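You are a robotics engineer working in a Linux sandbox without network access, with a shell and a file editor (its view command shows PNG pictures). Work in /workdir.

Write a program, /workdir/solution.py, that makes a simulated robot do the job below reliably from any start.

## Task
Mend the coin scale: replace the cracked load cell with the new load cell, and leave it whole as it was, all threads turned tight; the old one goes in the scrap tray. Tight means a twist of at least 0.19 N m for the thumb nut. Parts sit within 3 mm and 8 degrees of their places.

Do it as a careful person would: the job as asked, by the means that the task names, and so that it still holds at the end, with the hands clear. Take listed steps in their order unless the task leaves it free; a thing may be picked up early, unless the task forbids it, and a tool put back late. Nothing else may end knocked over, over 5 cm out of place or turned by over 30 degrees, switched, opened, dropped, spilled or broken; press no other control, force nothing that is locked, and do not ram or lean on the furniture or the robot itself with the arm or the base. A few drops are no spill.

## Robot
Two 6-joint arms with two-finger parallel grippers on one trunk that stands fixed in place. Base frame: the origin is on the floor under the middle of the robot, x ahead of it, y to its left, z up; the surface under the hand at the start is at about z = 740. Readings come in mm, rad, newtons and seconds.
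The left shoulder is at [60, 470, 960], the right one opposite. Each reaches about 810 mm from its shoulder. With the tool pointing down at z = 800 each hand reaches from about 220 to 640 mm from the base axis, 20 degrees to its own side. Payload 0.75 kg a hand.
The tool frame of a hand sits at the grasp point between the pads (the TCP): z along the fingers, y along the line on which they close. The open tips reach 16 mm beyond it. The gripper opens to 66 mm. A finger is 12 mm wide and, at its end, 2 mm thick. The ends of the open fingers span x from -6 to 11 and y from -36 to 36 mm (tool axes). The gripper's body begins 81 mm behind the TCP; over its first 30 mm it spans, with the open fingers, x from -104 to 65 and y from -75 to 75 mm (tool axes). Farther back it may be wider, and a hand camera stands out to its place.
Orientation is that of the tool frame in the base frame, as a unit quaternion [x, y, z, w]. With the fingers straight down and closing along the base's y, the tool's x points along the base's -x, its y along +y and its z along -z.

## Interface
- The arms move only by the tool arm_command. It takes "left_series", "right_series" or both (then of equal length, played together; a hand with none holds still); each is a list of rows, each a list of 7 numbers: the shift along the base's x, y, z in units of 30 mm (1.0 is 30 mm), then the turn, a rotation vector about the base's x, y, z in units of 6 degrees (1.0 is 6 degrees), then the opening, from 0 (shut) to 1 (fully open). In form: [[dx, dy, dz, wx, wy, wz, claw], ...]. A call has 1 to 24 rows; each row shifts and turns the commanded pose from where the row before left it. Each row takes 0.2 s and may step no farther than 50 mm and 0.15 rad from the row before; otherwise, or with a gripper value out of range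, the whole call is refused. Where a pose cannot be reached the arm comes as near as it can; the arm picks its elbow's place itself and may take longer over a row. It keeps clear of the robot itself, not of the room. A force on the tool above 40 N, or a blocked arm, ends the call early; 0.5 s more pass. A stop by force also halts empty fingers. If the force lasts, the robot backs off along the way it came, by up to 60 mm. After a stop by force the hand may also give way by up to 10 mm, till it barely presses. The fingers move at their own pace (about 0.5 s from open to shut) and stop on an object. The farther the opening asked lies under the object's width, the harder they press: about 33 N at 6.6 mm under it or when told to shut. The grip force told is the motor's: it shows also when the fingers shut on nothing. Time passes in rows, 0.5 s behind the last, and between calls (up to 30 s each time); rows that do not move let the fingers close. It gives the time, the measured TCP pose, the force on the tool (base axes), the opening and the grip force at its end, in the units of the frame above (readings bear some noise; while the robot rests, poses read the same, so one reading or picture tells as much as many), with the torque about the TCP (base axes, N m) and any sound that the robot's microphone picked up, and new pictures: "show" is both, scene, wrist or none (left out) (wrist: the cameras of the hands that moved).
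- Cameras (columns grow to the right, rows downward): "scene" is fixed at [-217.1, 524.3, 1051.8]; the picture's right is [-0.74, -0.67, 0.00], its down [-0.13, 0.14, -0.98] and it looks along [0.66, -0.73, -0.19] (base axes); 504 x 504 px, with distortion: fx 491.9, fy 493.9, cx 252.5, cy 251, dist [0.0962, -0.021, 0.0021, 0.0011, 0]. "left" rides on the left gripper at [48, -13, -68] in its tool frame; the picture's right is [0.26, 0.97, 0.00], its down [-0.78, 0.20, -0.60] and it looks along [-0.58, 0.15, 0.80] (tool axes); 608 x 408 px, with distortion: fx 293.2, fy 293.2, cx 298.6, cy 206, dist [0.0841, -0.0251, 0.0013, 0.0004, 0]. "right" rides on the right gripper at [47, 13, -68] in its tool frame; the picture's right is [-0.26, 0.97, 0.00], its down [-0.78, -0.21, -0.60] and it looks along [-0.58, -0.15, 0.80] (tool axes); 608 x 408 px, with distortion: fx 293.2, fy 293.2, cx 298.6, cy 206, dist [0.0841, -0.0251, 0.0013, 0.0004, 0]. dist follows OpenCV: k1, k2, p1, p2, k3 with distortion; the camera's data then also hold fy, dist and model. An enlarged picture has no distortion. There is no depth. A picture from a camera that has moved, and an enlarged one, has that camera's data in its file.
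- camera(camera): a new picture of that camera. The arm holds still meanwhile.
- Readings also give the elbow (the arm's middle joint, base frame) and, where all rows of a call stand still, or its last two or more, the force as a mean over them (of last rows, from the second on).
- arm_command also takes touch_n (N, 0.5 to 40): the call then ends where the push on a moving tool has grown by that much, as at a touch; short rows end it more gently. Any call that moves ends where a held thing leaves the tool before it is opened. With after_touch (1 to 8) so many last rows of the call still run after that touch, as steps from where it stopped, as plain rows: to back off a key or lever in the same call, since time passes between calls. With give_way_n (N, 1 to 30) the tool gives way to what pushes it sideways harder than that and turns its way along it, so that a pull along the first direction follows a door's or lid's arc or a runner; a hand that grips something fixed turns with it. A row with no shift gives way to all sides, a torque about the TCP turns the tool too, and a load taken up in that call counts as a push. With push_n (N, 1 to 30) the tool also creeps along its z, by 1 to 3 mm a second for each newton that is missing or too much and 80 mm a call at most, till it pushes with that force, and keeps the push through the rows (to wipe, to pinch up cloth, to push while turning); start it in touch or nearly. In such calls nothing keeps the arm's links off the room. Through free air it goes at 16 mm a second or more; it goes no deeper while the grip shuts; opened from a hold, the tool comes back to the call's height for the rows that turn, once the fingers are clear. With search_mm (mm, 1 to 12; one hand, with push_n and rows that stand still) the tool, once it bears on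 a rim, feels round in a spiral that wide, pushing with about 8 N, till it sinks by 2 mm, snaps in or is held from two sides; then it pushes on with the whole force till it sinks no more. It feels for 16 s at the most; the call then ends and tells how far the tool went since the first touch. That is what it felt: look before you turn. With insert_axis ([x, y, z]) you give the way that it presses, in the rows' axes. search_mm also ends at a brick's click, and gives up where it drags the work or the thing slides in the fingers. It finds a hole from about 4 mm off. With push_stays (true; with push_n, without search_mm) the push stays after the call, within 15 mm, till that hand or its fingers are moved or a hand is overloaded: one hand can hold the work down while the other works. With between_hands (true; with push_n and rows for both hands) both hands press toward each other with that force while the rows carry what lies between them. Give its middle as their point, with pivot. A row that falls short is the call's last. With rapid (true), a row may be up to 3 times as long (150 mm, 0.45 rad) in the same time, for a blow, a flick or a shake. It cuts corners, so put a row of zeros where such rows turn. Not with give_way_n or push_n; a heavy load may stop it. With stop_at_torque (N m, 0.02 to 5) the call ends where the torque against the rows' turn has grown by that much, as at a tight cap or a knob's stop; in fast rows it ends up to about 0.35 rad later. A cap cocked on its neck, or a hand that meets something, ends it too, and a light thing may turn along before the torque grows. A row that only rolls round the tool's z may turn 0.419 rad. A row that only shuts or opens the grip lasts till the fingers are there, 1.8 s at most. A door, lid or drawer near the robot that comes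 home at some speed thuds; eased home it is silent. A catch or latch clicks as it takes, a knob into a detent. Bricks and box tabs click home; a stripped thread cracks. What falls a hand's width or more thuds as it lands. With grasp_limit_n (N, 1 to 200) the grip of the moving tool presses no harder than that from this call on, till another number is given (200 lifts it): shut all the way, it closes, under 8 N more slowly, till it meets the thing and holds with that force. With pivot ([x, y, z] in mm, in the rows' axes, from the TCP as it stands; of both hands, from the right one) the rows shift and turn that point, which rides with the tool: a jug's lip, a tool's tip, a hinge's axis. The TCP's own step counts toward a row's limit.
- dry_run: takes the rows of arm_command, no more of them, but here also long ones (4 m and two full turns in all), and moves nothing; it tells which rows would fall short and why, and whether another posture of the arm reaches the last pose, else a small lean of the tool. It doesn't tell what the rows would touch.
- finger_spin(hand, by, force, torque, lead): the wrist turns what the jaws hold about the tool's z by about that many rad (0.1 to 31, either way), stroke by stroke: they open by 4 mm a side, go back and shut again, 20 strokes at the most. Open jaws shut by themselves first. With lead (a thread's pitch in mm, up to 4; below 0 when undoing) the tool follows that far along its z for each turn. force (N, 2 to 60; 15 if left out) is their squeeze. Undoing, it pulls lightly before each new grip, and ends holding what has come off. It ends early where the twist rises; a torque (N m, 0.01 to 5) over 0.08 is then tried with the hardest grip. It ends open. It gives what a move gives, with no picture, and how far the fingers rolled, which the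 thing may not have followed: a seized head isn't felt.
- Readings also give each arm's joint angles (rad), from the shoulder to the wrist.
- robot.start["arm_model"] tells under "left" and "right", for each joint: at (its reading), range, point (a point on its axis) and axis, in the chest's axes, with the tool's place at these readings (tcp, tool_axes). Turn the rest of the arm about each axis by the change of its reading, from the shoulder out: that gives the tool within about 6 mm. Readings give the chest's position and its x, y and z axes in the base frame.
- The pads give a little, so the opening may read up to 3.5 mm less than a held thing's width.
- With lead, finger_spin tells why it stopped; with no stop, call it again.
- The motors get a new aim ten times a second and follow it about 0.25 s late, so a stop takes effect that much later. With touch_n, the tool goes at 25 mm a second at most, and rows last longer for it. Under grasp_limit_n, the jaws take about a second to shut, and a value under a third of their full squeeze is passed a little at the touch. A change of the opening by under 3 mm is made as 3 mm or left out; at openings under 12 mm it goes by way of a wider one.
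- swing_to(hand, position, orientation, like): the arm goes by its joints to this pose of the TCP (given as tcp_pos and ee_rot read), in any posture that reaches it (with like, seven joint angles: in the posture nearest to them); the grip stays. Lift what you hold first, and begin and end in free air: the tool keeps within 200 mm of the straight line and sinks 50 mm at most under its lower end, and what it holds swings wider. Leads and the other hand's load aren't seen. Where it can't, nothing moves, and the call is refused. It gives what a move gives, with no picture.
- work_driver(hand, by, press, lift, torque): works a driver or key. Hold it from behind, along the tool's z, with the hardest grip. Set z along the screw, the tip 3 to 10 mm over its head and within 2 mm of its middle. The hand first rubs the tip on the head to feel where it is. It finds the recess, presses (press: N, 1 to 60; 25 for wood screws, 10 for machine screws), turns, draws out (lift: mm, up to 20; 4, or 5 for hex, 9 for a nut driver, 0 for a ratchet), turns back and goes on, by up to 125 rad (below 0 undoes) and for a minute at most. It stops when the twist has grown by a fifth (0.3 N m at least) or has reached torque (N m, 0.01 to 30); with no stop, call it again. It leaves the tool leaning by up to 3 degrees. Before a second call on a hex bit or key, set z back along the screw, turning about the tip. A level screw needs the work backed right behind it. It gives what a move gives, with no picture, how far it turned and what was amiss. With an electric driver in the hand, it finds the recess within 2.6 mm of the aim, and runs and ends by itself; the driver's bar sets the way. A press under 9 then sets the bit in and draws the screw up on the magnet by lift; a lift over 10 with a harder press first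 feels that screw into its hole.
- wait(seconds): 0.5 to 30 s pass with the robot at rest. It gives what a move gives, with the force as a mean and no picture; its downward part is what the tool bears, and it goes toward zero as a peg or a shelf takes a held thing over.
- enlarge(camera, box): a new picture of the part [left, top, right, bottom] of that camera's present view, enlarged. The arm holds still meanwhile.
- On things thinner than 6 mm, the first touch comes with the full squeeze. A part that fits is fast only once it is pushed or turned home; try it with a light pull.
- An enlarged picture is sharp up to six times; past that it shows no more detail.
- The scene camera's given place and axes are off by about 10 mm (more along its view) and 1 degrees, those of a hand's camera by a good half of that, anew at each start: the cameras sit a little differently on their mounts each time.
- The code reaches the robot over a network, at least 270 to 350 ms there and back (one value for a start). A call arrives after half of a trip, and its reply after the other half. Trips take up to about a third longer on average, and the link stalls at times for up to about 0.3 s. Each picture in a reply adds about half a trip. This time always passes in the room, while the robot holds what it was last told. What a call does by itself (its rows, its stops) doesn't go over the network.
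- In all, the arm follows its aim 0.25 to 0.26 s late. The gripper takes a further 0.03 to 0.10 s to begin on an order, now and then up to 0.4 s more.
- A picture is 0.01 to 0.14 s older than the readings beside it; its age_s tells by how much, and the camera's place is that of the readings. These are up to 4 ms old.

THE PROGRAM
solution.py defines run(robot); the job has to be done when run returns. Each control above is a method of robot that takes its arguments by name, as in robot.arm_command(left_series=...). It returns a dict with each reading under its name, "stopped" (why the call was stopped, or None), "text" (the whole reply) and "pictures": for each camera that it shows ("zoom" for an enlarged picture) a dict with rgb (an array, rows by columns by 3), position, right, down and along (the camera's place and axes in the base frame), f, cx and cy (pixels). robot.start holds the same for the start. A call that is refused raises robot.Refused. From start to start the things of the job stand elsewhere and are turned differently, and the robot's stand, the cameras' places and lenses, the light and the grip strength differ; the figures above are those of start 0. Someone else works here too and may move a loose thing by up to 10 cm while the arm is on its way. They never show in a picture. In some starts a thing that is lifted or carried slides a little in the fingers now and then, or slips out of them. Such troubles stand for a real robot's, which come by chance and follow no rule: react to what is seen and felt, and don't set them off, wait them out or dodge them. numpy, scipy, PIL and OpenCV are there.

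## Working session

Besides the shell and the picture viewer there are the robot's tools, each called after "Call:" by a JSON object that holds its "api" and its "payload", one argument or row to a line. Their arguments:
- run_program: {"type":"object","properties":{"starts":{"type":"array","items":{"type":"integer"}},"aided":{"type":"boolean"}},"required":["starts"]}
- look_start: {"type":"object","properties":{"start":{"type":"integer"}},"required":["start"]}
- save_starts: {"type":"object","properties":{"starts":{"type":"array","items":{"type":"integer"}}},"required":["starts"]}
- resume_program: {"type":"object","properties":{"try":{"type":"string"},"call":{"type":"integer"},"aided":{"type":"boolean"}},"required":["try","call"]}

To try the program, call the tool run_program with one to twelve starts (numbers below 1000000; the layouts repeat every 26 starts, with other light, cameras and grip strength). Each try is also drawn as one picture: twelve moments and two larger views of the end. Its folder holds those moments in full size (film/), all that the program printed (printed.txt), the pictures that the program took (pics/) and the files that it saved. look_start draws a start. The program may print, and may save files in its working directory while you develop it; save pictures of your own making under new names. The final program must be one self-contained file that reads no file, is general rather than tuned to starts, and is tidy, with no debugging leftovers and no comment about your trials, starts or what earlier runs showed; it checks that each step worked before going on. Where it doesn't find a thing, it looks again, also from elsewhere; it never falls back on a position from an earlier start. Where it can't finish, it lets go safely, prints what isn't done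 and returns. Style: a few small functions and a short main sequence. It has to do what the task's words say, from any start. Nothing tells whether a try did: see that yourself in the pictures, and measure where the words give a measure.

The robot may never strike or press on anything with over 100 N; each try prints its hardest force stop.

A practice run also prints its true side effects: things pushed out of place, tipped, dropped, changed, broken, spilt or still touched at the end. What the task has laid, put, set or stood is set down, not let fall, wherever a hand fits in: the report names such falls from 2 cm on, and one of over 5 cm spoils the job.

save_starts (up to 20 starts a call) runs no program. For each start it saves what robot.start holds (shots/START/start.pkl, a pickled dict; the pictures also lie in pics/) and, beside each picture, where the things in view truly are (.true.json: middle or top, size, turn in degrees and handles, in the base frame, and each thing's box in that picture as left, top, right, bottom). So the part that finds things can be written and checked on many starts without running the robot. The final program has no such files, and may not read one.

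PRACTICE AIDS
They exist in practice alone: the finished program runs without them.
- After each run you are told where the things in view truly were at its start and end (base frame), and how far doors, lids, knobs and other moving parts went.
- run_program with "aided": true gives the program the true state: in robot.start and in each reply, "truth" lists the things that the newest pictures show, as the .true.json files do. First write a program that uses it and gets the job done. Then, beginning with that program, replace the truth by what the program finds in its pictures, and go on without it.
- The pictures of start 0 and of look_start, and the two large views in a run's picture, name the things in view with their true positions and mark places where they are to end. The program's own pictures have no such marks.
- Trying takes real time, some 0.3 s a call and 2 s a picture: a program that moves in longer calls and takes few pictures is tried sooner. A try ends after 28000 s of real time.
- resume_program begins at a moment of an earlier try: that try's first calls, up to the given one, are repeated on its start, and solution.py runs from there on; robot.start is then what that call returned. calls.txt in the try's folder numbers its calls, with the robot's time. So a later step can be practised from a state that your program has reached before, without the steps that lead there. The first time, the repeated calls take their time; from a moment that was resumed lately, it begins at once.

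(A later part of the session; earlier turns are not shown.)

```bash
cd /workdir && cat src/40*.py
```

```text
# ---------------------------------------------------------------- an arm

# The joints are base, shoulder, elbow, forearm, wrist and tool; they turn about the z or y of the link before.
JOINTS, AXES, KINK = [0, 1, 3, 4, 5, 6], (2, 1, 1, 2, 1, 2), np.array([0, 1, -1, 0, 0, 0]) * np.arctan(0.2)
# By how much the soft joints yield to weight and to friction (rad; DROOP and DRAG for each mm of lever).
DROOP, DRAG = np.array([0, 5.3, 2.4, 0, 0, 0]) / 1e5, np.array([0, 2.5, 0.9, 0, 0, 0]) / 1e5
PLAY = np.array([5.2, 0, 3.4, 1.2, 0.3, 4.5]) / 1000
# How unsure the commanded pose (mm, degrees), the joints' further sag (rad) and their friction are at first,
# how much the joints scatter at the end of a move, and how far a stop upsets their aims (rad).
SLACK = np.r_[2, 2, 4, 0.4, 0.4, 0.6, np.array([1.5, 3, 3, 1.5, 1.5, 1.5]) / 1000, np.full(6, 0.35)]
SCATTER, UPSET = np.array([[0.8, 1, 1, 2, 2.5, 3], [3, 7, 7, 3, 5, 15]]) / 1000
# How far the true pose may be from that by the motors: for good, and till the arm has moved on.
LASTING = np.r_[0.03, 0.015, 0.015, 0.05, 0.05, 0.05, 30, 30, 10, 0.4, 0.4, 5, 1.2, 1.2, 1.2, 0.4, 0.4, 0.4]
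PASSING = np.r_[1, 1, 1, 0.25, 0.25, 0.25]
# A fine move aims the fingertips and their yaw, with the shoulder and the wrist's joints alone.
FINE = np.array([[1, 0, 0, 0, -0.35, 0], [0, 1, 0, 0.35, 0, 0], [0, 0, 1, 0, 0, 0], [0, 0, 0, 0, 0, 1]])
NIMBLE = [1, 3, 4, 5]


class Trouble(Exception):
    """A step did not work."""


def skew(v):
    return np.array([[0, -v[2], v[1]], [v[2], 0, -v[0]], [-v[1], v[0], 0]])


def kalman(doubt, H, noise, miss):
    """The correction that a measurement asks for, the doubt that remains, and how surprising it was."""
    spread = inv(H @ doubt @ H.T + noise)
    gain = doubt @ H.T @ spread
    doubt = doubt - gain @ H @ doubt
    return gain @ miss, (doubt + doubt.T) / 2, miss @ spread @ miss


class Linkage:
    """An arm's geometry by its motors, in the base's axes."""

    def __init__(self, start, name):
        model, self.side = start['arm_model'][name], 1 if name == 'left' else -1
        self.shoulder = pose(start['chest position']) @ pose(model['point'][1])
        self.upper, self.fore, self.hand = norm(np.diff([*np.array(model['point'])[[1, 3, 5]], model['tcp']], axis=0), axis=1)
        self.limits = np.array(model['range'])[JOINTS] + KINK[:, None]

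    def angles(self, reading):
        return np.array(reading)[JOINTS] * np.where(np.array(AXES) == 2, -self.side, 1) + KINK

    def forward(self, q):
        """The tool's pose, and how it changes with each joint."""
        T, frames = self.shoulder, []
        for axis, angle, length in zip(AXES, np.degrees(q), (0, self.upper, self.fore, 0, 0, self.hand)):
            frames.append((T[:3, axis], T[:3, 3]))
            T = T @ pose(turn=SAME[axis, :3] * angle) @ pose((0, 0, length))
        axes, pivots = np.moveaxis(frames, 1, 0)
        return T, np.vstack([np.cross(axes, T[:3, 3] - pivots).T, np.degrees(axes).T])

    def inverse(self, T):
        """The joint angles for a pose of the tool, or for the nearest that does not stretch the arm straight."""
        x, y, z = carry(T, (0, 0, -self.hand)) - self.shoulder[:3, 3]
        a, b = self.upper, self.fore
        bend = np.arccos(np.clip((x * x + y * y + z * z - a * a - b * b) / (2 * a * b), -0.85, 0.95))
        yaw, pitch = np.arctan2(y, x), np.arctan2(np.hypot(x, y), z) - np.arctan2(b * np.sin(bend), a + b * np.cos(bend))
        M = (at(yaw=np.degrees(yaw)) @ pose(turn=(0, np.degrees(pitch + bend), 0))).T @ T
        return np.array([yaw, pitch, bend, np.arctan2(M[1, 2], M[0, 2]), np.arccos(M[2, 2]), np.arctan2(M[2, 1], -M[2, 0])])


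class Arm(Linkage):
    """An arm that learns its errors from pictures; its poses are the tool's, in the scale's axes.

    The errors are the joints' offsets, those of the base and the tool, and a rest that fades with travel.
    From where its joints come to rest it also learns what it has to ask of them."""

    def __init__(self, robot, name):
        super().__init__(robot.start, name)
        self.robot, self.name, self.opening, self.mount = robot, name, 66, None
        self.base, self.errors, self.doubt = np.eye(4), np.zeros(24), np.diag(np.r_[LASTING, PASSING] ** 2)
        self.sag, self.rub, self.lag, self.slack = np.zeros(6), np.ones(6), np.zeros(6), np.diag(SLACK ** 2)
        self.q = self.angles(robot.start[name + '_joint angles'])
        self.read(robot.start)
        self.aim = self.aim_for(self.q)

    def placed(self, q, errors=None):
        offsets, base, tool, rest = (self.errors if errors is None else errors).reshape(4, 6)
        return nudged(pose(base[:3], base[3:]) @ self.base @ self.forward(q + offsets)[0] @ pose(tool[:3], tool[3:]), rest)

    def solve(self, goal):
        offsets, base, tool, rest = self.errors.reshape(4, 6)
        goal = inv(pose(base[:3], base[3:]) @ self.base) @ nudged(goal, -rest) @ inv(pose(tool[:3], tool[3:]))
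        return (self.inverse(goal) - offsets + np.pi) % (2 * np.pi) - np.pi

    def solve_fine(self, goal):
        q, turned = np.r_[self.q[:3], self.solve(goal)[3:]], np.kron(np.eye(2), self.base[:3, :3])
        for _ in range(3):
            q[NIMBLE] += np.linalg.solve((FINE @ turned @ self.forward(q)[1])[:, NIMBLE], FINE @ gap(self.placed(q), goal))
        return q

    def strain(self, goal):
        """How near to the end of its reach the arm is at this pose: 0 is easy, inf is beyond it."""
        q = self.solve(goal)
        if q[2] < 0.33 or q[2] > 2.5 or q[4] < 0.55 or np.minimum(q - self.limits[:, 0], self.limits[:, 1] - q).min() < 0.12:
            return np.inf
        return max(0, 0.8 - q[2]) ** 2 * 20

    @property
    def now(self):
        return self.placed(self.q)

    @property
    def view(self):
        """Takes the scale's axes to the camera's."""
        return self.mount @ inv(self.now)

    def read(self, reply):
        told = pose(reply[self.name + '_tcp_pos'], Rotation.from_quat(reply[self.name + '_ee_rot']).as_rotvec(True))
        q = self.angles(reply[self.name + '_joint angles'])
        T, J = self.forward(q)
        q = q + kalman(np.eye(6) * 0.0006 ** 2, J, np.diag(np.repeat([0.15, 0.055], 3) ** 2), gap(T, told))[0]
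        fade = np.r_[np.ones(18), np.full(6, np.exp(-0.02 - norm(q - self.q) / 0.4))]
        self.errors = self.errors * fade
        self.doubt = self.doubt * np.outer(fade, fade) + np.diag(
            np.r_[LASTING * 0.003, PASSING] ** 2 * (1 - fade[-1] ** 2))
        self.slack += np.diag(np.r_[SLACK[:6] ** 2 / 300, SLACK[6:12] ** 2 * norm((q - self.q)[:3]) / 20, np.zeros(6)])
        self.q, self.reply, self.width = q, reply, reply[self.name + '_gripper_width']

    def sensitivity(self):
        steps = np.diag(np.r_[LASTING, PASSING] / 100)
        return np.column_stack([gap(self.now, self.placed(self.q, self.errors + s)) / s.sum() for s in steps])

    def learn(self, seen, noise):
        """Take in a sighting of the tool's pose, with its covariance; one that is far off is refused."""
        step, doubt, surprise = kalman(self.doubt, self.sensitivity(), noise, gap(self.now, seen))
        if surprise > 50:
            self.doubt[18:, 18:] += np.diag(4 * PASSING ** 2)
            return False
        self.errors, self.doubt = self.errors + step, doubt
        return True

    def photo(self):
        return Photo(self.robot.camera(camera=self.name)['pictures'][self.name])

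    def friction(self, q):
        return self.lag * (PLAY + DRAG * np.abs(self.forward(q)[1][2]))

    def aim_for(self, q):
        """The pose to ask for so that the soft joints come to rest at q."""
        return self.forward(q + DROOP * self.forward(q)[1][2] + self.sag + self.rub * self.friction(q))[0]

    def swayed(self):
        """How the joints give way to a change of the commanded pose: a shift, and a turn about the tool's axes."""
        T, J = self.forward(self.q)
        return inv(J) @ np.block([[np.eye(3), np.zeros((3, 3))], [np.zeros((3, 3)), T[:3, :3]]])

    def adapt(self, goal):
        """Learn from how the joints that have moved missed the angles they were sent to."""
        sway = self.swayed()
        noise = np.diag(np.where(np.abs(self.lag) > 0.5, SCATTER, 0.05) ** 2) + 0.5 * sway[:, :3] @ sway[:, :3].T
        step, self.slack, _ = kalman(self.slack, np.c_[sway, -np.eye(6), -np.diag(self.friction(goal))], noise, self.q - goal)
        self.aim = pose(step[:3]) @ self.aim @ pose(turn=step[3:6])
        self.sag, self.rub = self.sag + step[6:12], (self.rub + step[12:]).clip(0.3, 2.5)

    def halt(self):
        """A stop sets the commanded pose anew, to about where it bears the arm's weight."""
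        upset = inv(self.swayed()) * UPSET
        self.aim, self.lag = self.forward(self.q + 0.85 * DROOP * self.forward(self.q)[1][2])[0], np.zeros(6)
        self.slack[:6, :6] += upset @ upset.T

    def rows_to(self, q):
        aim = self.aim_for(q)
        step, self.aim = gap(self.aim, aim), aim
        count = int(max(norm(step[:3]) / 48, norm(step[3:]) / 25)) + 1
        return [[*(step[:3] / 30 / count), *(step[3:] / 6 / count), self.opening / 66]] * count

    def follow(self, path, free=True, opening=None, **options):
        """Open or shut the fingers, then run through these joint angles; gives the reason for a stop.

        Each joint is led by its friction; one that is to stand still is eased to where friction holds it best."""
        path, rows = np.unwrap([self.q, *path], axis=0).clip(*(self.limits + [0.04, -0.04]).T), []
        self.lag = self.lag * ((np.ptp(path, axis=0) > 0.001) & (opening is None))
        if opening is not None:
            rows += self.rows_to(self.q)
            self.opening = min(opening, 66)
            rows += self.rows_to(self.q)
        for step, q in zip(np.diff(path, axis=0), path[1:]):
            self.lag = np.clip(self.lag + step / 0.002, -1, 1)
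            rows += self.rows_to(q)
        for part in np.array_split(np.array(rows), (len(rows) + 23) // 24):
            rapid = {'rapid': True} if norm(part[:, 3:6], axis=1).max() > 1.4 else {}
            self.read(self.robot.arm_command(**{self.name + '_series': part.tolist()}, **rapid, **options))
            if self.reply['stopped']:
                self.halt()
                return self.reply['stopped']
        if free and not self.pressing:
            self.adapt(path[-1])
        return None

    @property
    def pressing(self):
        return self.reply[self.name + '_contact_force'][2] > 5

    def line(self, start, goal, pace=30):
        """Poses along a straight line, with a soft start and end; the hand turns as the joints would have it."""
        first, last = self.solve(start), self.solve(goal)
        turns = np.abs(last - first) @ [1, 0, 0, 1, 1, 0.4]
        count, poses = int(1.4 * max(norm(gap(start, goal)[:3]) / pace, turns / 0.12)) + 1, []
        for t in (1 - np.cos(np.arange(1, count + 1) / count * np.pi)) / 2:
            poses.append(self.placed(first + t * (last - first)))
            poses[-1][:3, 3] = start[:3, 3] + t * (goal[:3, 3] - start[:3, 3])
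        return poses

    def move(self, *goals, pace=30, **options):
        way = [T for a, b in zip((self.now,) + goals, goals) for T in self.line(a, b, pace)]
        return self.follow([self.solve(T) for T in way], **options)

    def press(self, goals):
        """Make a fine step to each of these poses, which the held thing may be kept from."""
        return self.follow([self.solve_fine(goal) for goal in goals], free=False)

    def run_up(self, goal):
        """A pose a little above the goal and nearer the shoulder: on the way from there all joints move."""
        inward = (self.base @ self.shoulder)[:2, 3] - goal[:2, 3]
        return at(*(2.5 * inward / norm(inward)), 7) @ goal

    def trim(self, goal, within, height):
        """Creep up on a pose in free air, sideways and in height; tells whether it was there already."""
        for count in range(4):
            miss = FINE @ gap(self.now, goal)
            if abs(miss[2]) < height and norm(miss * [1, 1, 0, 0.8]) < within:
                return count == 0
            if abs(miss[2]) < height and norm(gap(self.now, goal)[3:5]) < 1.5:
                self.follow([self.solve_fine(raised(goal, -miss[2]))])
            else:
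                self.move(self.run_up(goal), goal, pace=6)
        if norm(gap(self.now, goal)[:3]) > 5:
            raise Trouble(f'the {self.name} hand cannot get to its place')
        return False

    def open(self, width):
        self.follow([], free=False, opening=width)
```

```bash
cd /workdir && cat src/50*.py
```

```text
# ---------------------------------------------------------------- what lies on the bench

# How far a fit may stray from what is expected (mm, degrees): in the tool's axes for a held thing, else level.
HELD, SLID = (2.5, 0.4, 2.5, 0.6, 2, 0.6), (10, 0.5, 10, 1, 15, 1)
ON_STUD, SEATED = (0.4, 0.4, 4, 0.5, 0.5, 0.1), (0.8, 0.8, 1.5, 0.7, 0.5, 1.2)
# The turns after which a thing rests on the board.
UPRIGHT, TOPPLED, ON_END = [(0, 0, 0)], [(0, 180, 0), (0, 90, 0), (0, -90, 0)], [(90, 0, 0), (-90, 0, 0)]
HALF_TURN = [(0, 0, 0), (0, 0, 180)]


class Thing:
    """A loose thing, long along its y; its pose is in the scale's axes, or in the tool's while an arm holds it.

    It looks the same after the turns in twins. It is gripped at one of its holds (cost, yaw, y) with the
    fingertips at the height low, and slides by depth onto its seat, which lies at mount on the thing
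    under it, or on the scale."""

    def __init__(self, name, colour, shape, size, twins, holds=(), low=0, depth=0, mount=SAME, under=None):
        self.name, self.shape, self.size, self.colour = name, shape, np.array(size), colour
        self.mark = LABELS if shape is CELL else shape.points
        self.holds, self.low, self.depth, self.mount, self.under = holds, low, depth, mount, under
        self.pose, self.seated, self.lost, self.width, self.holder = self.seat, True, False, size[0], None
        self.middle, self.blur = at(z=size[2] / 2), 2.5 + norm(size) / 40
        self.twins = [self.middle @ pose(turn=turn) @ inv(self.middle) for turn in twins]

    @property
    def seat(self):
        return (self.under.pose if self.under.seated else self.under.seat) @ self.mount if self.under else self.mount

    @property
    def sits(self):
        return (np.abs(gap(self.seat, self.pose)) < [3, 3, 2.8, 6, 6, 6]).all()

    def snug(self):
        """Put its pose right for a thing on its seat, which leaves it play only sideways and in yaw."""
        off = six(inv(self.seat) @ self.pose)
        self.pose, self.seated = self.seat @ at(off[0], yaw=off[5]), True

    def lose(self, why):
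        self.pose = self.holder.now @ self.pose if self.holder else self.pose
        self.holder, self.seated, self.lost = None, False, True
        raise Trouble(f'the {self.name} {why}')

    def height(self, P):
        """How far it is off the ground at the pose P."""
        return over_ground(carry(P, np.vstack(self.shape.corners))).min()

    def across(self, grip):
        return self.size[np.abs(grip[:3, 1]).argmax()]

    def resting(self, turns):
        """Its poses on the board after these turns."""
        return [at(z=np.abs(T[2, :3]) @ self.size / 2) @ T @ inv(self.middle) for T in (pose(turn=t) for t in turns)]

    def face(self, direction):
        """The normal of its face that is nearest to a direction, both in its own axes."""
        normal = direction * (np.abs(direction) == np.abs(direction).max())
        normal = direction * [1, 1, 0] if self.shape is NUT and not normal[2] else normal
        return normal / norm(normal)

    def slant(self, axis):
        """The turn, in the outer axes, that would set one of its faces square to that axis."""
        turn = np.cross(self.pose[:3, :3] @ self.face(self.pose[axis, :3]), SAME[axis, :3])
        return np.degrees(turn) / np.sinc(norm(turn) / np.pi)

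    def squared(self):
        """Its pose in the hand, put right so that it lies flat against both pads."""
        T = self.pose @ self.middle
        return nudged(T, np.r_[0, -T[1, 3], 0, self.slant(1)]) @ inv(self.middle)

    def coloured(self, photo, T, blockers):
        """How much of its mark, as far as the picture shows it, has its colour."""
        points = carry(T, self.mark[~self.shape.hides(inv(T)[:3, 3], self.mark)])
        pixels = photo.project(points)
        u, v = pixels[photo.inside(pixels) & ~hidden(points, blockers)].round().astype(int).T
        near = cv2.dilate(photo.colour(self.colour).astype(np.uint8), np.ones((9, 9), np.uint8))
        return (near[v, u].sum() + 2) / (len(u) + 4)


def sideways(*spots):
    """The holds across a thing at these (cost, y), with the camera on either side."""
    return [(cost + 0.4 * (yaw > 0), yaw, y) for (cost, y), yaw in product(spots, (-90, 90))]


def upright(x, y, z, yaw=0, lean=0):
    """A tool pose whose camera looks along yaw, with the fingers leaning that way."""
    return at(x, y, z, yaw) @ pose(turn=(0, -lean, 0)) @ DOWN


class Bench:
    CELLS = np.stack(np.meshgrid(np.arange(-188, 100, 4.0), np.arange(-368, 370, 4.0), [0], indexing='ij'), -1)[:, :, 0]

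    def __init__(self, robot):
        self.arms = [Arm(robot, 'left'), Arm(robot, 'right')]
        self.free = np.zeros(self.CELLS.shape[:2], bool)
        cell = CELL, (22, 130, 22), UPRIGHT, sideways((0, 22), (0.7, 8), (3, -22), (3, 40)), 5, 10, ON_PINS
        self.old, self.new = Thing('cracked load cell', 'red', *cell), Thing('new load cell', 'green', *cell)
        self.plate = Thing('clamp plate', 'blue', PLATE, (28, 78, 9), HALF_TURN + [(180, 0, 0), (0, 180, 0)],
                           sideways((0, 0), (2, -24), (2, 24)), 2.5, 18, at(0, STUD_Y, 50, 90))
        self.nuts = [Thing('thumb nut', 'brass', NUT, (26, 26, 12.3), UPRIGHT, [(0, a, 0) for a in range(0, 360, 30)],
                           2.8, 3, at(x, STUD_Y, 58.8)) for x in (-STUD_X, STUD_X)]
        self.carrier = Thing('scoop carrier', 'grey', CARRIER, (30, 60, 18.6), HALF_TURN,
                             sideways((0, 0), (2, -18), (2, 18)), 5, 11, ON_CELL, self.new)
        self.scoop = Thing('coin scoop', 'grey', SCOOP, (56, 103, 27.2), HALF_TURN,
                           [(0, 90, -20), (0, -90, 20)] + sideways((2, 0)), 13, 8, ON_CARRIER, self.carrier)
        self.tray = Thing('scrap tray', 'red', TRAY, (100, 190, 30), HALF_TURN)
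        self.things = [self.old, self.new, self.plate, *self.nuts, self.carrier, self.scoop, self.tray]
        for thing, y in ((self.new, 200), (self.tray, -200)):
            thing.pose, thing.seated, thing.lost = at(y=y), False, True

    def cells(self, points):
        return ((points[:, :2] - self.CELLS[0, 0, :2]) / 4).round().astype(np.int32)

    def lying(self, but=()):
        return [t for t in self.things if not t.lost and not t.holder and t not in but]

    def obstacles(self, but=()):
        return [(BASE, SAME)] + [(t.shape, t.pose) for t in self.lying(but)]

    def load(self, arm):
        return [t for t in self.things if t.holder is arm]

    def blockers(self, arm, but=(), base=True):
        """What may hide things from this arm's camera, the fingers first."""
        view = arm.view
        return ([(fingers(round(arm.width)), arm.mount, 1.0)] + [(BASE, view, -1)] * base
                + [(t.shape, arm.mount @ t.pose, 1.5) for t in self.load(arm) if t not in but]
                + [(t.shape, view @ t.pose, 0.3) for t in self.lying(but)])

    def scale(self):
        return joined([(BASE, SAME)] + [(t.shape, t.pose) for t in self.things if t.seated])

    def sight_scale(self, arm, photo, start=None):
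        """Correct the arm's errors by the scale as the picture shows it."""
        lever, H = np.eye(6), arm.sensitivity()
        lever[:3, 3:] = -np.radians(skew(arm.now[:3, 3]))
        doubt = np.sqrt(np.diag(inv(lever) @ H @ arm.doubt @ H.T @ inv(lever).T))
        T, share, cover = find(photo, self.scale(), arm.view if start is None else start,
                               self.blockers(arm, [t for t in self.things if t.seated], False),
                               3 * doubt + [2, 2, 2, 0.5, 0.5, 0.5], 8 + 6 * norm(doubt[:3]))
        noise = 9 * lever @ cover @ lever.T + np.diag(np.square([0.1, 0.1, 0.1, 0.05, 0.05, 0.05]))
        return share > 0.5 and arm.learn(inv(T) @ arm.mount, noise)

    def jolt(self, by):
        """Allow for the board having been pushed by about that much."""
        for arm in self.arms:
            arm.doubt[[6, 7, 11], [6, 7, 11]] += np.square([by, by, by / 4])

    def chart(self, arm, photo):
        """Note which of the board's cells the picture shows bare."""
        points = carry(arm.view, self.CELLS.reshape(-1, 3))
        pixels = photo.project(points)
        index = np.flatnonzero(photo.inside(pixels) & (points[:, 2] > 0.4 * norm(points, axis=1)) & (points[:, 2] < 400))
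        u, v = pixels[index].round().astype(int).T
        shown = ~photo.cover(self.blockers(arm))[v, u]
        self.free.flat[index[shown]] = photo.colour('board')[v, u][shown]

    def look(self, arm):
        photo = arm.photo()
        self.sight_scale(arm, photo)
        self.chart(arm, photo)
        return photo

    def spot(self, arm, photo, thing, guess, spread, reach=0):
        """Fit a thing near its guessed pose; tells whether it is there."""
        view, frame = (arm.mount, SAME) if thing.holder else (arm.view, levelled(guess @ thing.middle))
        own, blockers = inv(frame) @ guess, self.blockers(arm, [thing])
        T, share, _ = find(photo, joined([(thing.shape, own)]), view @ frame, blockers, spread, reach)
        thing.pose = inv(view) @ T @ own if share > 0.5 else thing.pose
        return share > 0.5

    def spot_lying(self, arm, photo, thing):
        """Fit a thing where it was last known to lie, level unless it leans; one that is not there is lost."""
        frame = levelled(thing.pose @ thing.middle)
        slant = thing.slant(2) @ frame[:3, :3]
        leans = np.abs(slant) > 2.5
        guess = frame @ pose(turn=slant * ~leans) @ inv(frame) @ thing.pose
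        spread = np.r_[8, 8, 2, 0.6 + 2.4 * leans[:2], 8]
        if not self.spot(arm, photo, thing, guess, spread, 30) or thing.height(thing.pose) < -thing.blur:
            thing.lose('does not lie as it did')

    def sight(self, arm):
        """A new picture, with what it takes to search it later."""
        return self.look(arm), self.blockers(arm), arm.view


# ---------------------------------------------------------------- finding a thing whose place is not known

def guesses(thing, sight, spot, radius, turns):
    """The poses that fit the patches of a thing's colour in a picture, within radius of a spot on the board."""
    photo, blockers, view = sight
    mask = photo.colour(thing.colour) & (norm(photo.ground(view) - spot, axis=2) < radius) & ~photo.cover(blockers[:1])
    near, known = photo.project(carry(view, [(*spot, 10)])), photo.cover(blockers[1:])
    pixels = blobs(mask & ~known, near, 4) + blobs(mask & known, near, 2)
    spread = (20, 20, 5, 3, 1, 15) if turns is UPRIGHT else [10] * 6
    fits = hunt(photo, view, thing.shape, thing.mark.mean(0), pixels, blockers, spread, thing.resting(turns))
    return [inv(view) @ T for T, share, _ in fits if share > 0.5][:4]


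def possible(thing, P, sight):
    """Whether a thing can lie at the pose P: in nothing else, and not in the air."""
    points, others = carry(P, thing.shape.points), [(shape, inv(sight[2]) @ T) for shape, T, _ in sight[1][1:]]
    near, sunk = (thing.height(P) < margin or any(shape.holds(carry(inv(T), points), margin) for shape, T in others)
                  for margin in (10, -thing.blur))
    twin = any(shape is thing.shape and norm(gap(T @ thing.middle, P @ thing.middle)[:3]) < 10 for shape, T in others)
    return near and not sunk and not twin


def weigh(thing, guess, sights):
    """Fit a guessed pose to all the pictures; gives its merit and the pose.

    Edges that are found and the right colour speak for it, missing ones against it."""
    frame = levelled(guess @ thing.middle)
    shape, merit = joined([(thing.shape, inv(frame) @ guess)]), 0
    F = settle([(photo, shape, blockers, view) for photo, blockers, view in sights], frame, frame, (9, 9, 5, 12, 12, 9), WIDE)[0]
    P = F @ inv(frame) @ guess
    for photo, blockers, view in sights if possible(thing, P, sights[0]) else ():
        T, share, _ = settle([(photo, thing.shape, blockers, SAME)], view @ P, view @ P, [0.7] * 6, (3, 2, 1.4, 1, 1))
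        length = photo.outline(thing.shape, T, blockers)[3].sum() * norm(T[:3, 3]) / norm(thing.size) / photo.focus[0]
        merit += (share + 0.2 * thing.coloured(photo, T, blockers) - 0.65) * length
    return merit, P


def discover(thing, sights, spot, radius, turns=UPRIGHT):
    """Search the pictures for a lost thing, resting after one of the turns; tells whether they agree on a pose."""
    poses = [thing.pose, raised(thing.pose, -thing.height(thing.pose)), raised(thing.seat, 3)]
    poses += [P for sight in sights for P in guesses(thing, sight, spot, radius, turns)]
    core = pose(thing.shape.corners[0].mean(0))
    for _ in range(3):
        merit, P = max((weigh(thing, P, sights) for P in poses), key=lambda fit: fit[0])
        poses = [P @ core @ at(yaw=yaw) @ pose(turn=turn) @ inv(core) for yaw, turn in product((0, 180), turns[:4])]
    MERIT[0] = merit
    if merit < 0.2:
        return False
    if thing.shape is NUT:
        P = P @ at(yaw=np.degrees(np.arctan2(-P[2, 0], P[2, 1])))
    thing.pose = min((P @ twin for twin in thing.twins), key=lambda T: tilt_of(T) + norm(gap(thing.pose, T)[3:]) / 4)
    return True


MERIT = [0]


# ---------------------------------------------------------------- getting to know the bench

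def rest(arm):
    """Take the hand up and out of the other one's way."""
    goal = arm.base @ upright(270, 450 * arm.side, 970, -30 * arm.side)
    if norm(gap(arm.now, goal)[:3]) > 60:
        arm.move(raised(arm.now, max(0, 130 - arm.now[2, 3])), goal, pace=40)


def calibrate_camera(arm):
    """Find the camera's true place on the hand from the fingers in its pictures."""
    views = []
    for width in (15, 40, 66):
        arm.open(width)
        photo = arm.photo()
        views.append((photo, fingers(arm.width, 8), (), SAME))
    told, fits = inv(photo.told) @ arm.forward(arm.q)[0], []
    for depth in range(-24, 25, 6):
        T = at(z=depth) @ told
        shift = scan(*views[-1][:2], T, (), 60, 3)[1]
        T = pose(np.r_[shift * (97 + depth) / photo.focus, 0]) @ T
        fits.append(settle(views, T, told, (6, 6, 6, 0.5, 0.5, 0.5), WIDE))
    T, share, _ = max(fits, key=lambda fit: fit[1])
    if share > 0.5:
        arm.mount = T
    return share > 0.5


def find_scale(bench, arm):
    """Look for the scale by its blue plate, and move the arm's axes to it."""
    photo = arm.photo()
    blockers = [(fingers(66), arm.mount, 1.0)]
    pixels = blobs(photo.colour('blue') & ~photo.cover(blockers), photo.middle, 10)
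    for T, share, _ in hunt(photo, arm.view, bench.scale(), np.array([0, STUD_Y, 57]), pixels, blockers,
                            (30, 30, 30, 6, 6, 10))[:1]:
        if share > 0.6:
            found = inv(arm.view) @ T
            arm.base = inv(at(*found[:2, 3], 0, yaw_of(found))) @ arm.base
            return bench.sight_scale(arm, photo, T)
    return False


def get_bearings(bench, arm):
    calibrated = False
    for x, y, yaw in ((370, 120, -40), (390, 20, 0), (370, 200, -10), (400, 40, -70), (300, 100, -20)):
        arm.move(arm.base @ upright(x, y * arm.side, 970, yaw * arm.side, 5))
        calibrated = calibrated or calibrate_camera(arm)
        if calibrated and find_scale(bench, arm):
            return
    raise Trouble(f'the {arm.name} camera did not find the scale')


def viewpoints(arm):
    """Poses from which this arm's camera sees its side of the board."""
    poses = [upright(x, y * arm.side, z, yaw * arm.side, lean) for x, y, z, yaw, lean in (
        (-120, 20, 190, 0, -10), (-60, 90, 150, -60, 10), (10, 200, 180, -100, -10), (-30, 230, 220, -30, -10),
        (-140, 220, 230, 0, -10))]
    return [T for T in poses if arm.strain(T) < np.inf]


def survey(bench):
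    """Let each arm learn its errors, chart the board, and look out for the new cell and the tray."""
    for arm in bench.arms:
        arm.base = at(z=-749)
        rest(arm)
    for arm in bench.arms[::-1]:
        get_bearings(bench, arm)
        sights = []
        for T in viewpoints(arm):
            arm.move(T)
            sights.append(bench.sight(arm))
        rest(arm)
        for thing in (bench.new, bench.tray):
            thing.lost = thing.lost and not discover(thing, sights, (-60, 200 * arm.side), 260)
```

```bash
cd /workdir && cat src/60*.py
```

```text
# ---------------------------------------------------------------- planning a grip and a way

LEANS, STEEP = (0, 8, -8, 16, -16, 24, -24, 30, -30), (35, -35, 40, -40, 45, -45, 50, -50, 55, -55)


def clashes(bench, arm, T, width, but=(), tight=False):
    """Whether the hand at this pose would touch the table, a thing, the robot's stand or what stands behind."""
    for part, margin in ((fingers(min(width, 66)), 1.5 - 2.5 * tight), (PALM, 6 - 3 * tight)):
        points = carry(T, part.points)
        x, _, z = carry(inv(arm.base), points).T
        if over_ground(points).min() < 5 * min(margin, 0) or BEHIND.holds(points, -45 * tight) or any((x < 200) & (z < 850)):
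            return True
        for shape, P in bench.obstacles(but):
            if overlap(points, carry(P, shape.points), 25) and (
                    shape.holds(carry(inv(P), points), margin) or part.holds(carry(inv(T) @ P, shape.points), margin)):
                return True
    return False


def leeway(bench, arm, thing, grip, place):
    """By how much the fingers can open round the thing at that place; 0 where they do not fit."""
    for spare in (14, 7):
        if not clashes(bench, arm, place @ grip, thing.across(grip) + spare, [thing], spare < 14):
            return spare
    return 0


def grip_on(thing, yaw, y, lean, rest=SAME):
    """The tool's pose in the thing's axes, when that lies in one of its rests."""
    T, spot = upright(0, 0, 0, yaw, lean), carry(rest @ thing.middle, (0, y, 0))
    low = thing.low if tilt_of(rest) < 45 else max(1.5, spot[2] - 6)
    return inv(rest) @ at(*(spot - carry(T, (0, 0, 12)))[:2], low - carry(T, FINGER[:2])[:, 2].min()) @ T


def grips_on(thing, start, leans):
    """The (cost, grip) that suit a thing as it lies at start."""
    rest = max(thing.resting(UPRIGHT + TOPPLED + ON_END), key=lambda T: T[2, :3] @ start[2, :3])
    for lean, (cost, yaw, y), turn in product(leans, thing.holds, (0, 90) if abs(rest[2, 1]) > 0.5 else (0,)):
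        grip = grip_on(thing, yaw + turn, y, lean, rest)
        if thing.face(grip[:3, 1]) @ grip[:3, 1] > 0.99:
            T = start @ grip
            yield cost + (180 - tilt_of(T)) / 10 + 5 * abs(T[2, 1]), grip


def grip_cost(bench, arm, thing, grip, place):
    """What it costs to hold the thing at a place, and above it; inf where the arm cannot."""
    T = place @ grip
    if T[2, 2] > -0.55 or abs(T[2, 1]) > 0.6:
        return np.inf
    strain = arm.strain(raised(T, min(45, max(20, 88 - place[2, 3]))))
    return strain + {14: 0, 7: 5, 0: np.inf}[leeway(bench, arm, thing, grip, place)] if strain < np.inf else np.inf


def best_place(bench, arm, thing, grip, places, limit=np.inf):
    """The cheapest (cost, pose) of the places, given alike, for this grip; its cost has to stay under limit."""
    best = np.inf, None
    for extra, place in sorted(places, key=lambda p: p[0]):
        if extra >= min(limit, best[0]):
            break
        best = min(best, (extra + grip_cost(bench, arm, thing, grip, place), place), key=lambda p: p[0])
    return best


def plan(bench, thing, start, places, leans=LEANS):
    """The best (cost, arm, grip, place) to take a thing from start to one of the places."""
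    best, least = (np.inf, None, None, None), min((cost for cost, _ in places), default=np.inf)
    for (cost, grip), arm in product(grips_on(thing, start, leans), bench.arms):
        if cost + least < best[0]:
            cost += grip_cost(bench, arm, thing, grip, start)
        if cost + least < best[0]:
            extra, place = best_place(bench, arm, thing, grip, places, best[0] - cost)
            best = min(best, (cost + extra, arm, grip, place), key=lambda p: p[0])
    return best


def free_places(bench, thing, yaws, turns=UPRIGHT):
    """The poses on the board, after these turns, that leave room for the thing and the fingers."""
    free, places = bench.free.astype(np.uint8), []
    for shape, P in bench.obstacles([thing]):
        cv2.fillConvexPoly(free, cv2.convexHull(bench.cells(carry(P, shape.points))[:, ::-1].copy()), 0)
    for T in (at(yaw=yaw) @ rest for yaw, rest in product(yaws, thing.resting(turns))):
        half = np.abs(carry(T, thing.shape.points)[:, :2]).max(0)
        size = 2 * ((half + np.where(half < 29, 20, 10)) // 4).astype(int) + 1
        room = cv2.erode(free, np.ones(size, np.uint8), borderType=cv2.BORDER_CONSTANT, borderValue=0) > 0
        places += [at(*point) @ T for point in bench.CELLS[::2, ::2][room[::2, ::2]]]
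    return places


def off_middle(bench, place):
    """How far a place is from the stretch before the scale where the hands pass things on; 1 at its rim."""
    x, y, _ = place[:3, 3] - (-135, bench.arms[0].base[1, 3], 0)
    return max(abs(x) / 70, abs(y) / 160)


def parking(bench, thing, yaws, turns=UPRIGHT):
    """Free places with their cost: best close by, and out of the way."""
    return [(norm(place[:2, 3]) / 200 + 4 * (off_middle(bench, place) < 1), place)
            for place in free_places(bench, thing, yaws, turns)]


def halfway(bench, thing, turns):
    """A few free places in the stretch where the hands pass things on."""
    return [place for yaw, turn in product(range(0, 360, 30), turns) for place in sorted(
        free_places(bench, thing, [yaw], [turn]), key=lambda T: off_middle(bench, T))[:160:20 * len(turns)]]


def route(bench, thing, places):
    """A plan for the whole way, else for a part after which another grip goes on; and whether it is whole.

    A toppled thing is stood on its end, and from there laid down upright."""
    cost, *whole = plan(bench, thing, thing.pose, places)
    if cost < 7:
        return *whole, True
    for turns, leans in ((UPRIGHT, LEANS), (ON_END, STEEP), (ON_END, LEANS), (TOPPLED, STEEP)):
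        places = [(plan(bench, thing, place, places, leans)[0], place) for place in halfway(bench, thing, turns)]
        detour, *part = plan(bench, thing, thing.pose, places, LEANS + STEEP)
        if min(cost, detour) < np.inf:
            return (*whole, True) if cost < detour + 2 else (*part, False)
    raise Trouble(f'neither hand can move the {thing.name}')


def hand_points(bench, arm):
    """Points on the hand and its load, in the tool's axes."""
    hand = fingers(round(max(arm.width, arm.opening)))
    return np.vstack([hand.points, *hand.corners, PALM.points] + [carry(t.pose, t.shape.points) for t in bench.load(arm)])


def check_grip(arm, thing):
    if abs(arm.width - thing.width + 0.6) > 2.5:
        thing.lose('is not in the fingers')


def check_move(bench, arm, stop):
    """A move has to run to its end, with the load still in the hand."""
    for thing in bench.load(arm):
        check_grip(arm, thing)
    if stop:
        raise Trouble(f'the {arm.name} hand was stopped on its way')


def go(bench, arm, *goals, **options):
    check_move(bench, arm, arm.move(*goals, **options))


def arch(bench, arm, way):
    """The poses of a way, raised so that the hand and its load pass over all that lies along it."""
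    boxes = np.array([(c.min(0), c.max(0)) for shape, P in bench.obstacles() for c in (carry(P, c) for c in shape.corners)])
    hand, least, heights = hand_points(bench, arm), 18 if bench.load(arm) else 38, []
    for T in way:
        points = carry(T, hand)
        over = ((points[:, None, :2] > boxes[:, 0, :2] - 20) & (points[:, None, :2] < boxes[:, 1, :2] + 20)).all(2)
        heights.append(T[2, 3] + max(0, ((over * boxes[:, 1, 2]).max(1).clip(least) + 12 - points[:, 2]).max()))
    heights = np.minimum(np.maximum.accumulate(heights), np.maximum.accumulate(heights[::-1])[::-1])
    apart = np.abs(np.subtract.outer(*[np.arange(len(way))] * 2))
    return [raised(T, z - T[2, 3]) for T, z in zip(way, (heights - 15 * (apart - 1).clip(0)).max(1))]


def travel(bench, arm, goal):
    """Go up, across and down to a pose; slowly and low with a load."""
    for other in bench.arms:
        if other is not arm:
            rest(other)
    start, pace = arm.now, 22 if bench.load(arm) else 30
    if norm(gap(start, goal)[:2]) < 15 and norm(gap(start, goal)[3:]) < 10:
        return go(bench, arm, goal)
    way = arch(bench, arm, [start] + arm.line(start, goal, pace))
    way = arm.line(start, way[0], pace) + way[1:-1] + arm.line(way[-1], goal, pace)
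    check_move(bench, arm, arm.follow([arm.solve(T) for T in way]))


# ---------------------------------------------------------------- taking and setting down

def above(thing, T, clearance):
    """The tool's pose T, drawn up along the pads till the fingertips are that far above the thing."""
    up, P = UP - T[2, 1] * T[:3, 1], thing.pose @ thing.middle
    rise = P[2, 3] + np.abs(P[2, :3]) @ thing.size / 2 + clearance - carry(T, FINGER[:2])[:, 2].min()
    return pose(up * rise / up[2]) @ T


def reach_for(bench, arm, thing, grip, spot):
    """Bring the open fingers round a thing, which spot finds anew in each picture."""
    thing.width = thing.across(grip)
    arm.opening = min(66, thing.width + max(7, leeway(bench, arm, thing, grip, thing.pose)))
    travel(bench, arm, above(thing, thing.pose @ grip, 16))
    for clearance in (5, None):
        spot(bench.look(arm))
        goal = above(thing, thing.pose @ grip, clearance) if clearance else thing.pose @ grip
        go(bench, arm, arm.run_up(goal), goal, pace=12)
        arm.trim(goal, 2 if clearance else 1.5, 3 if clearance else 1.8)


def check_hold(bench, arm, thing):
    """See how the thing sits in the fingers now; gives the picture."""
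    check_grip(arm, thing)
    photo = bench.look(arm)
    if not bench.spot(arm, photo, thing, thing.squared(), HELD, 12):
        bench.spot(arm, photo, thing, thing.squared(), SLID, 50)
    return photo


def lift(bench, arm, thing):
    """Draw the gripped thing straight up, off whatever it sits on."""
    check_grip(arm, thing)
    thing.pose, thing.holder, thing.seated = inv(arm.now) @ thing.pose, arm, False
    thing.pose = thing.squared()
    go(bench, arm, raised(arm.now, thing.depth + 12), pace=6, free=False)
    check_hold(bench, arm, thing)


def take(bench, arm, thing, grip):
    reach_for(bench, arm, thing, grip, lambda photo: thing.seated or bench.spot_lying(arm, photo, thing))
    arm.open(0)
    lift(bench, arm, thing)


def release(bench, arm, thing):
    """Let go and back off; gives a picture from there."""
    check_grip(arm, thing)
    spare = np.clip(leeway(bench, arm, thing, inv(thing.pose), arm.now @ thing.pose), 7, 12)
    thing.pose, thing.holder = arm.now @ thing.pose, None
    arm.move(above(thing, arm.now, 14), pace=15, opening=thing.width + spare)
    return bench.look(arm)


def hover(bench, arm, thing, place, height):
    travel(bench, arm, raised(place, height) @ inv(thing.pose))
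    return check_hold(bench, arm, thing)


def lower(bench, arm, thing, place):
    goal = raised(place, -3) @ inv(thing.pose)
    arm.move(arm.run_up(raised(goal, 5)), goal, pace=10, free=False)
    bench.spot_lying(arm, release(bench, arm, thing), thing)


def set_down(bench, arm, thing, place):
    hover(bench, arm, thing, place, 30)
    if bench.free[tuple(bench.cells(carry(place, thing.shape.points)).T)].mean() < 0.8:
        raise Trouble(f'the place for the {thing.name} is taken')
    lower(bench, arm, thing, place)


def park(bench, arm, thing, yaws=(0, 180, 90, -90)):
    """Set a held thing down on a free place, upright where the grip allows."""
    for turns in (UPRIGHT, ON_END, TOPPLED):
        place = best_place(bench, arm, thing, inv(thing.pose), parking(bench, thing, yaws, turns))[1]
        if place is not None:
            return set_down(bench, arm, thing, place)
    raise Trouble(f'there is no room for the {thing.name}')


def lay_in_tray(bench, arm, thing, place):
    within = inv(levelled(bench.tray.pose)) @ place
    bench.spot_lying(arm, hover(bench, arm, thing, place, 42), bench.tray)
    place = levelled(bench.tray.pose) @ within
    go(bench, arm, raised(place, 42) @ inv(thing.pose))
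    lower(bench, arm, thing, place)


def bring(bench, thing, places, put=set_down):
    """Take a thing to the best of the places, in several goes where one grip does not do."""
    for _ in range(5):
        arm, grip, place, whole = route(bench, thing, places)
        take(bench, arm, thing, grip)
        if whole:
            return put(bench, arm, thing, place)
        set_down(bench, arm, thing, place)
    raise Trouble(f'the {thing.name} did not get to its place')


# ---------------------------------------------------------------- looking for a lost thing

def lookouts(bench, arm, point, distance):
    """Poses all round a point from which the arm's camera sees it between the open fingers."""
    back, poses = pose((0.44 * distance - 48, 0, 68 - 0.9 * distance)), []
    for yaw in range(0, 360, 30):
        poses += islice((T for T in (upright(*point, yaw, lean) @ back for lean in (-10, 5, 20, 35))
                         if arm.strain(T) < 3 and not clashes(bench, arm, raised(T, -15), 66)), 1)
    return poses


def look_round(bench, point, distance):
    """Pictures of a point from three sides, by the arm that gets round it best."""
    arm, poses = max(((arm, lookouts(bench, arm, point, distance)) for arm in bench.arms), key=lambda choice: len(choice[1]))
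    sights = []
    for T in sorted(poses[::max(1, len(poses) // 3)][:3], key=lambda T: arm.solve(T)[5]):
        arm.opening = 66
        travel(bench, arm, T)
        sights.append(bench.sight(arm))
    return sights


def search(bench, thing):
    """Look for a lost thing round the place where it was, then farther and farther off, and again from close by."""
    turns = UPRIGHT if thing is bench.tray else UPRIGHT + TOPPLED + ON_END[:1]
    last = carry(thing.pose, thing.middle[:3, 3])[:2]
    for spot in [last, *sorted(product((-150, -30, 90), range(-320, 321, 160)), key=lambda spot: norm(spot - last))]:
        sights = look_round(bench, (*spot, 20), 240)
        if sights and discover(thing, sights, spot, 170, turns):
            middle, size = carry(thing.pose, thing.middle[:3, 3]), norm(thing.size)
            if discover(thing, look_round(bench, middle, 115 + 0.6 * size) or sights, middle[:2], size, turns):
                thing.lost = False
                return
    raise Trouble(f'the {thing.name} is nowhere to be seen')


# ---------------------------------------------------------------- fitting a thing on its pins, studs or peg

def height_over(bench, arm, thing, seat):
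    check_hold(bench, arm, thing)
    return gap(seat, arm.now @ thing.pose)[2]


def align(bench, arm, thing, seat):
    """Bring a held thing just above the start of its way down onto its seat."""
    goal = raised(seat, thing.depth + 4) @ inv(thing.pose)
    go(bench, arm, arm.run_up(goal), goal, pace=6)
    for _ in range(4):
        check_hold(bench, arm, thing)
        if arm.trim(raised(seat, thing.depth + 4) @ inv(thing.pose), 0.7, 2.2):
            return


def engage(bench, arm, thing, seat):
    """Press the thing lightly on, and rub it round where it does not drop in; tells whether it has."""
    start = arm.now
    down = height_over(bench, arm, thing, seat) - thing.depth + 5
    arm.press(raised(start, -down * t) for t in (0.3, 0.6, 0.8, 1))
    for radius in (2, 4):
        if height_over(bench, arm, thing, seat) < thing.depth - 1.7:
            return True
        spiral = [at(r * np.cos(a), r * np.sin(a), -down) @ start
                  for r, a in zip(np.r_[np.linspace(radius / 2, radius, 15), 0], np.arange(16) * 0.85)]
        arm.press(spiral)
    return height_over(bench, arm, thing, seat) < thing.depth - 1.7


def push_home(bench, arm, thing, seat):
    """Slide the thing the rest of its way down; tells whether it got there."""
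    for _ in range(2):
        arm.move(raised(arm.now, -gap(seat, arm.now @ thing.pose)[2] - 3), pace=4, free=False)
        if height_over(bench, arm, thing, seat) < 2:
            return True
    return False


def insert(bench, arm, thing, seat):
    for _ in range(4):
        align(bench, arm, thing, seat)
        if engage(bench, arm, thing, seat) and (thing.shape is NUT or push_home(bench, arm, thing, seat)):
            return
        bench.jolt(0.5)
        go(bench, arm, raised(arm.now, thing.depth + 12 - gap(seat, arm.now @ thing.pose)[2]), pace=6, free=False)
        check_hold(bench, arm, thing)
    raise Trouble(f'the {thing.name} did not go onto its seat')


def seat_on(bench, arm, thing, seat):
    """Fit a held thing on its seat, after a last look at the thing that bears it."""
    photo, under = hover(bench, arm, thing, seat, thing.depth + 14), thing.under
    if under and bench.spot(arm, photo, under, under.pose, SEATED):
        under.snug()
    insert(bench, arm, thing, thing.seat)
    if not bench.spot(arm, release(bench, arm, thing), thing, thing.seat, SEATED) or not thing.sits:
        thing.lose('does not sit right')
```

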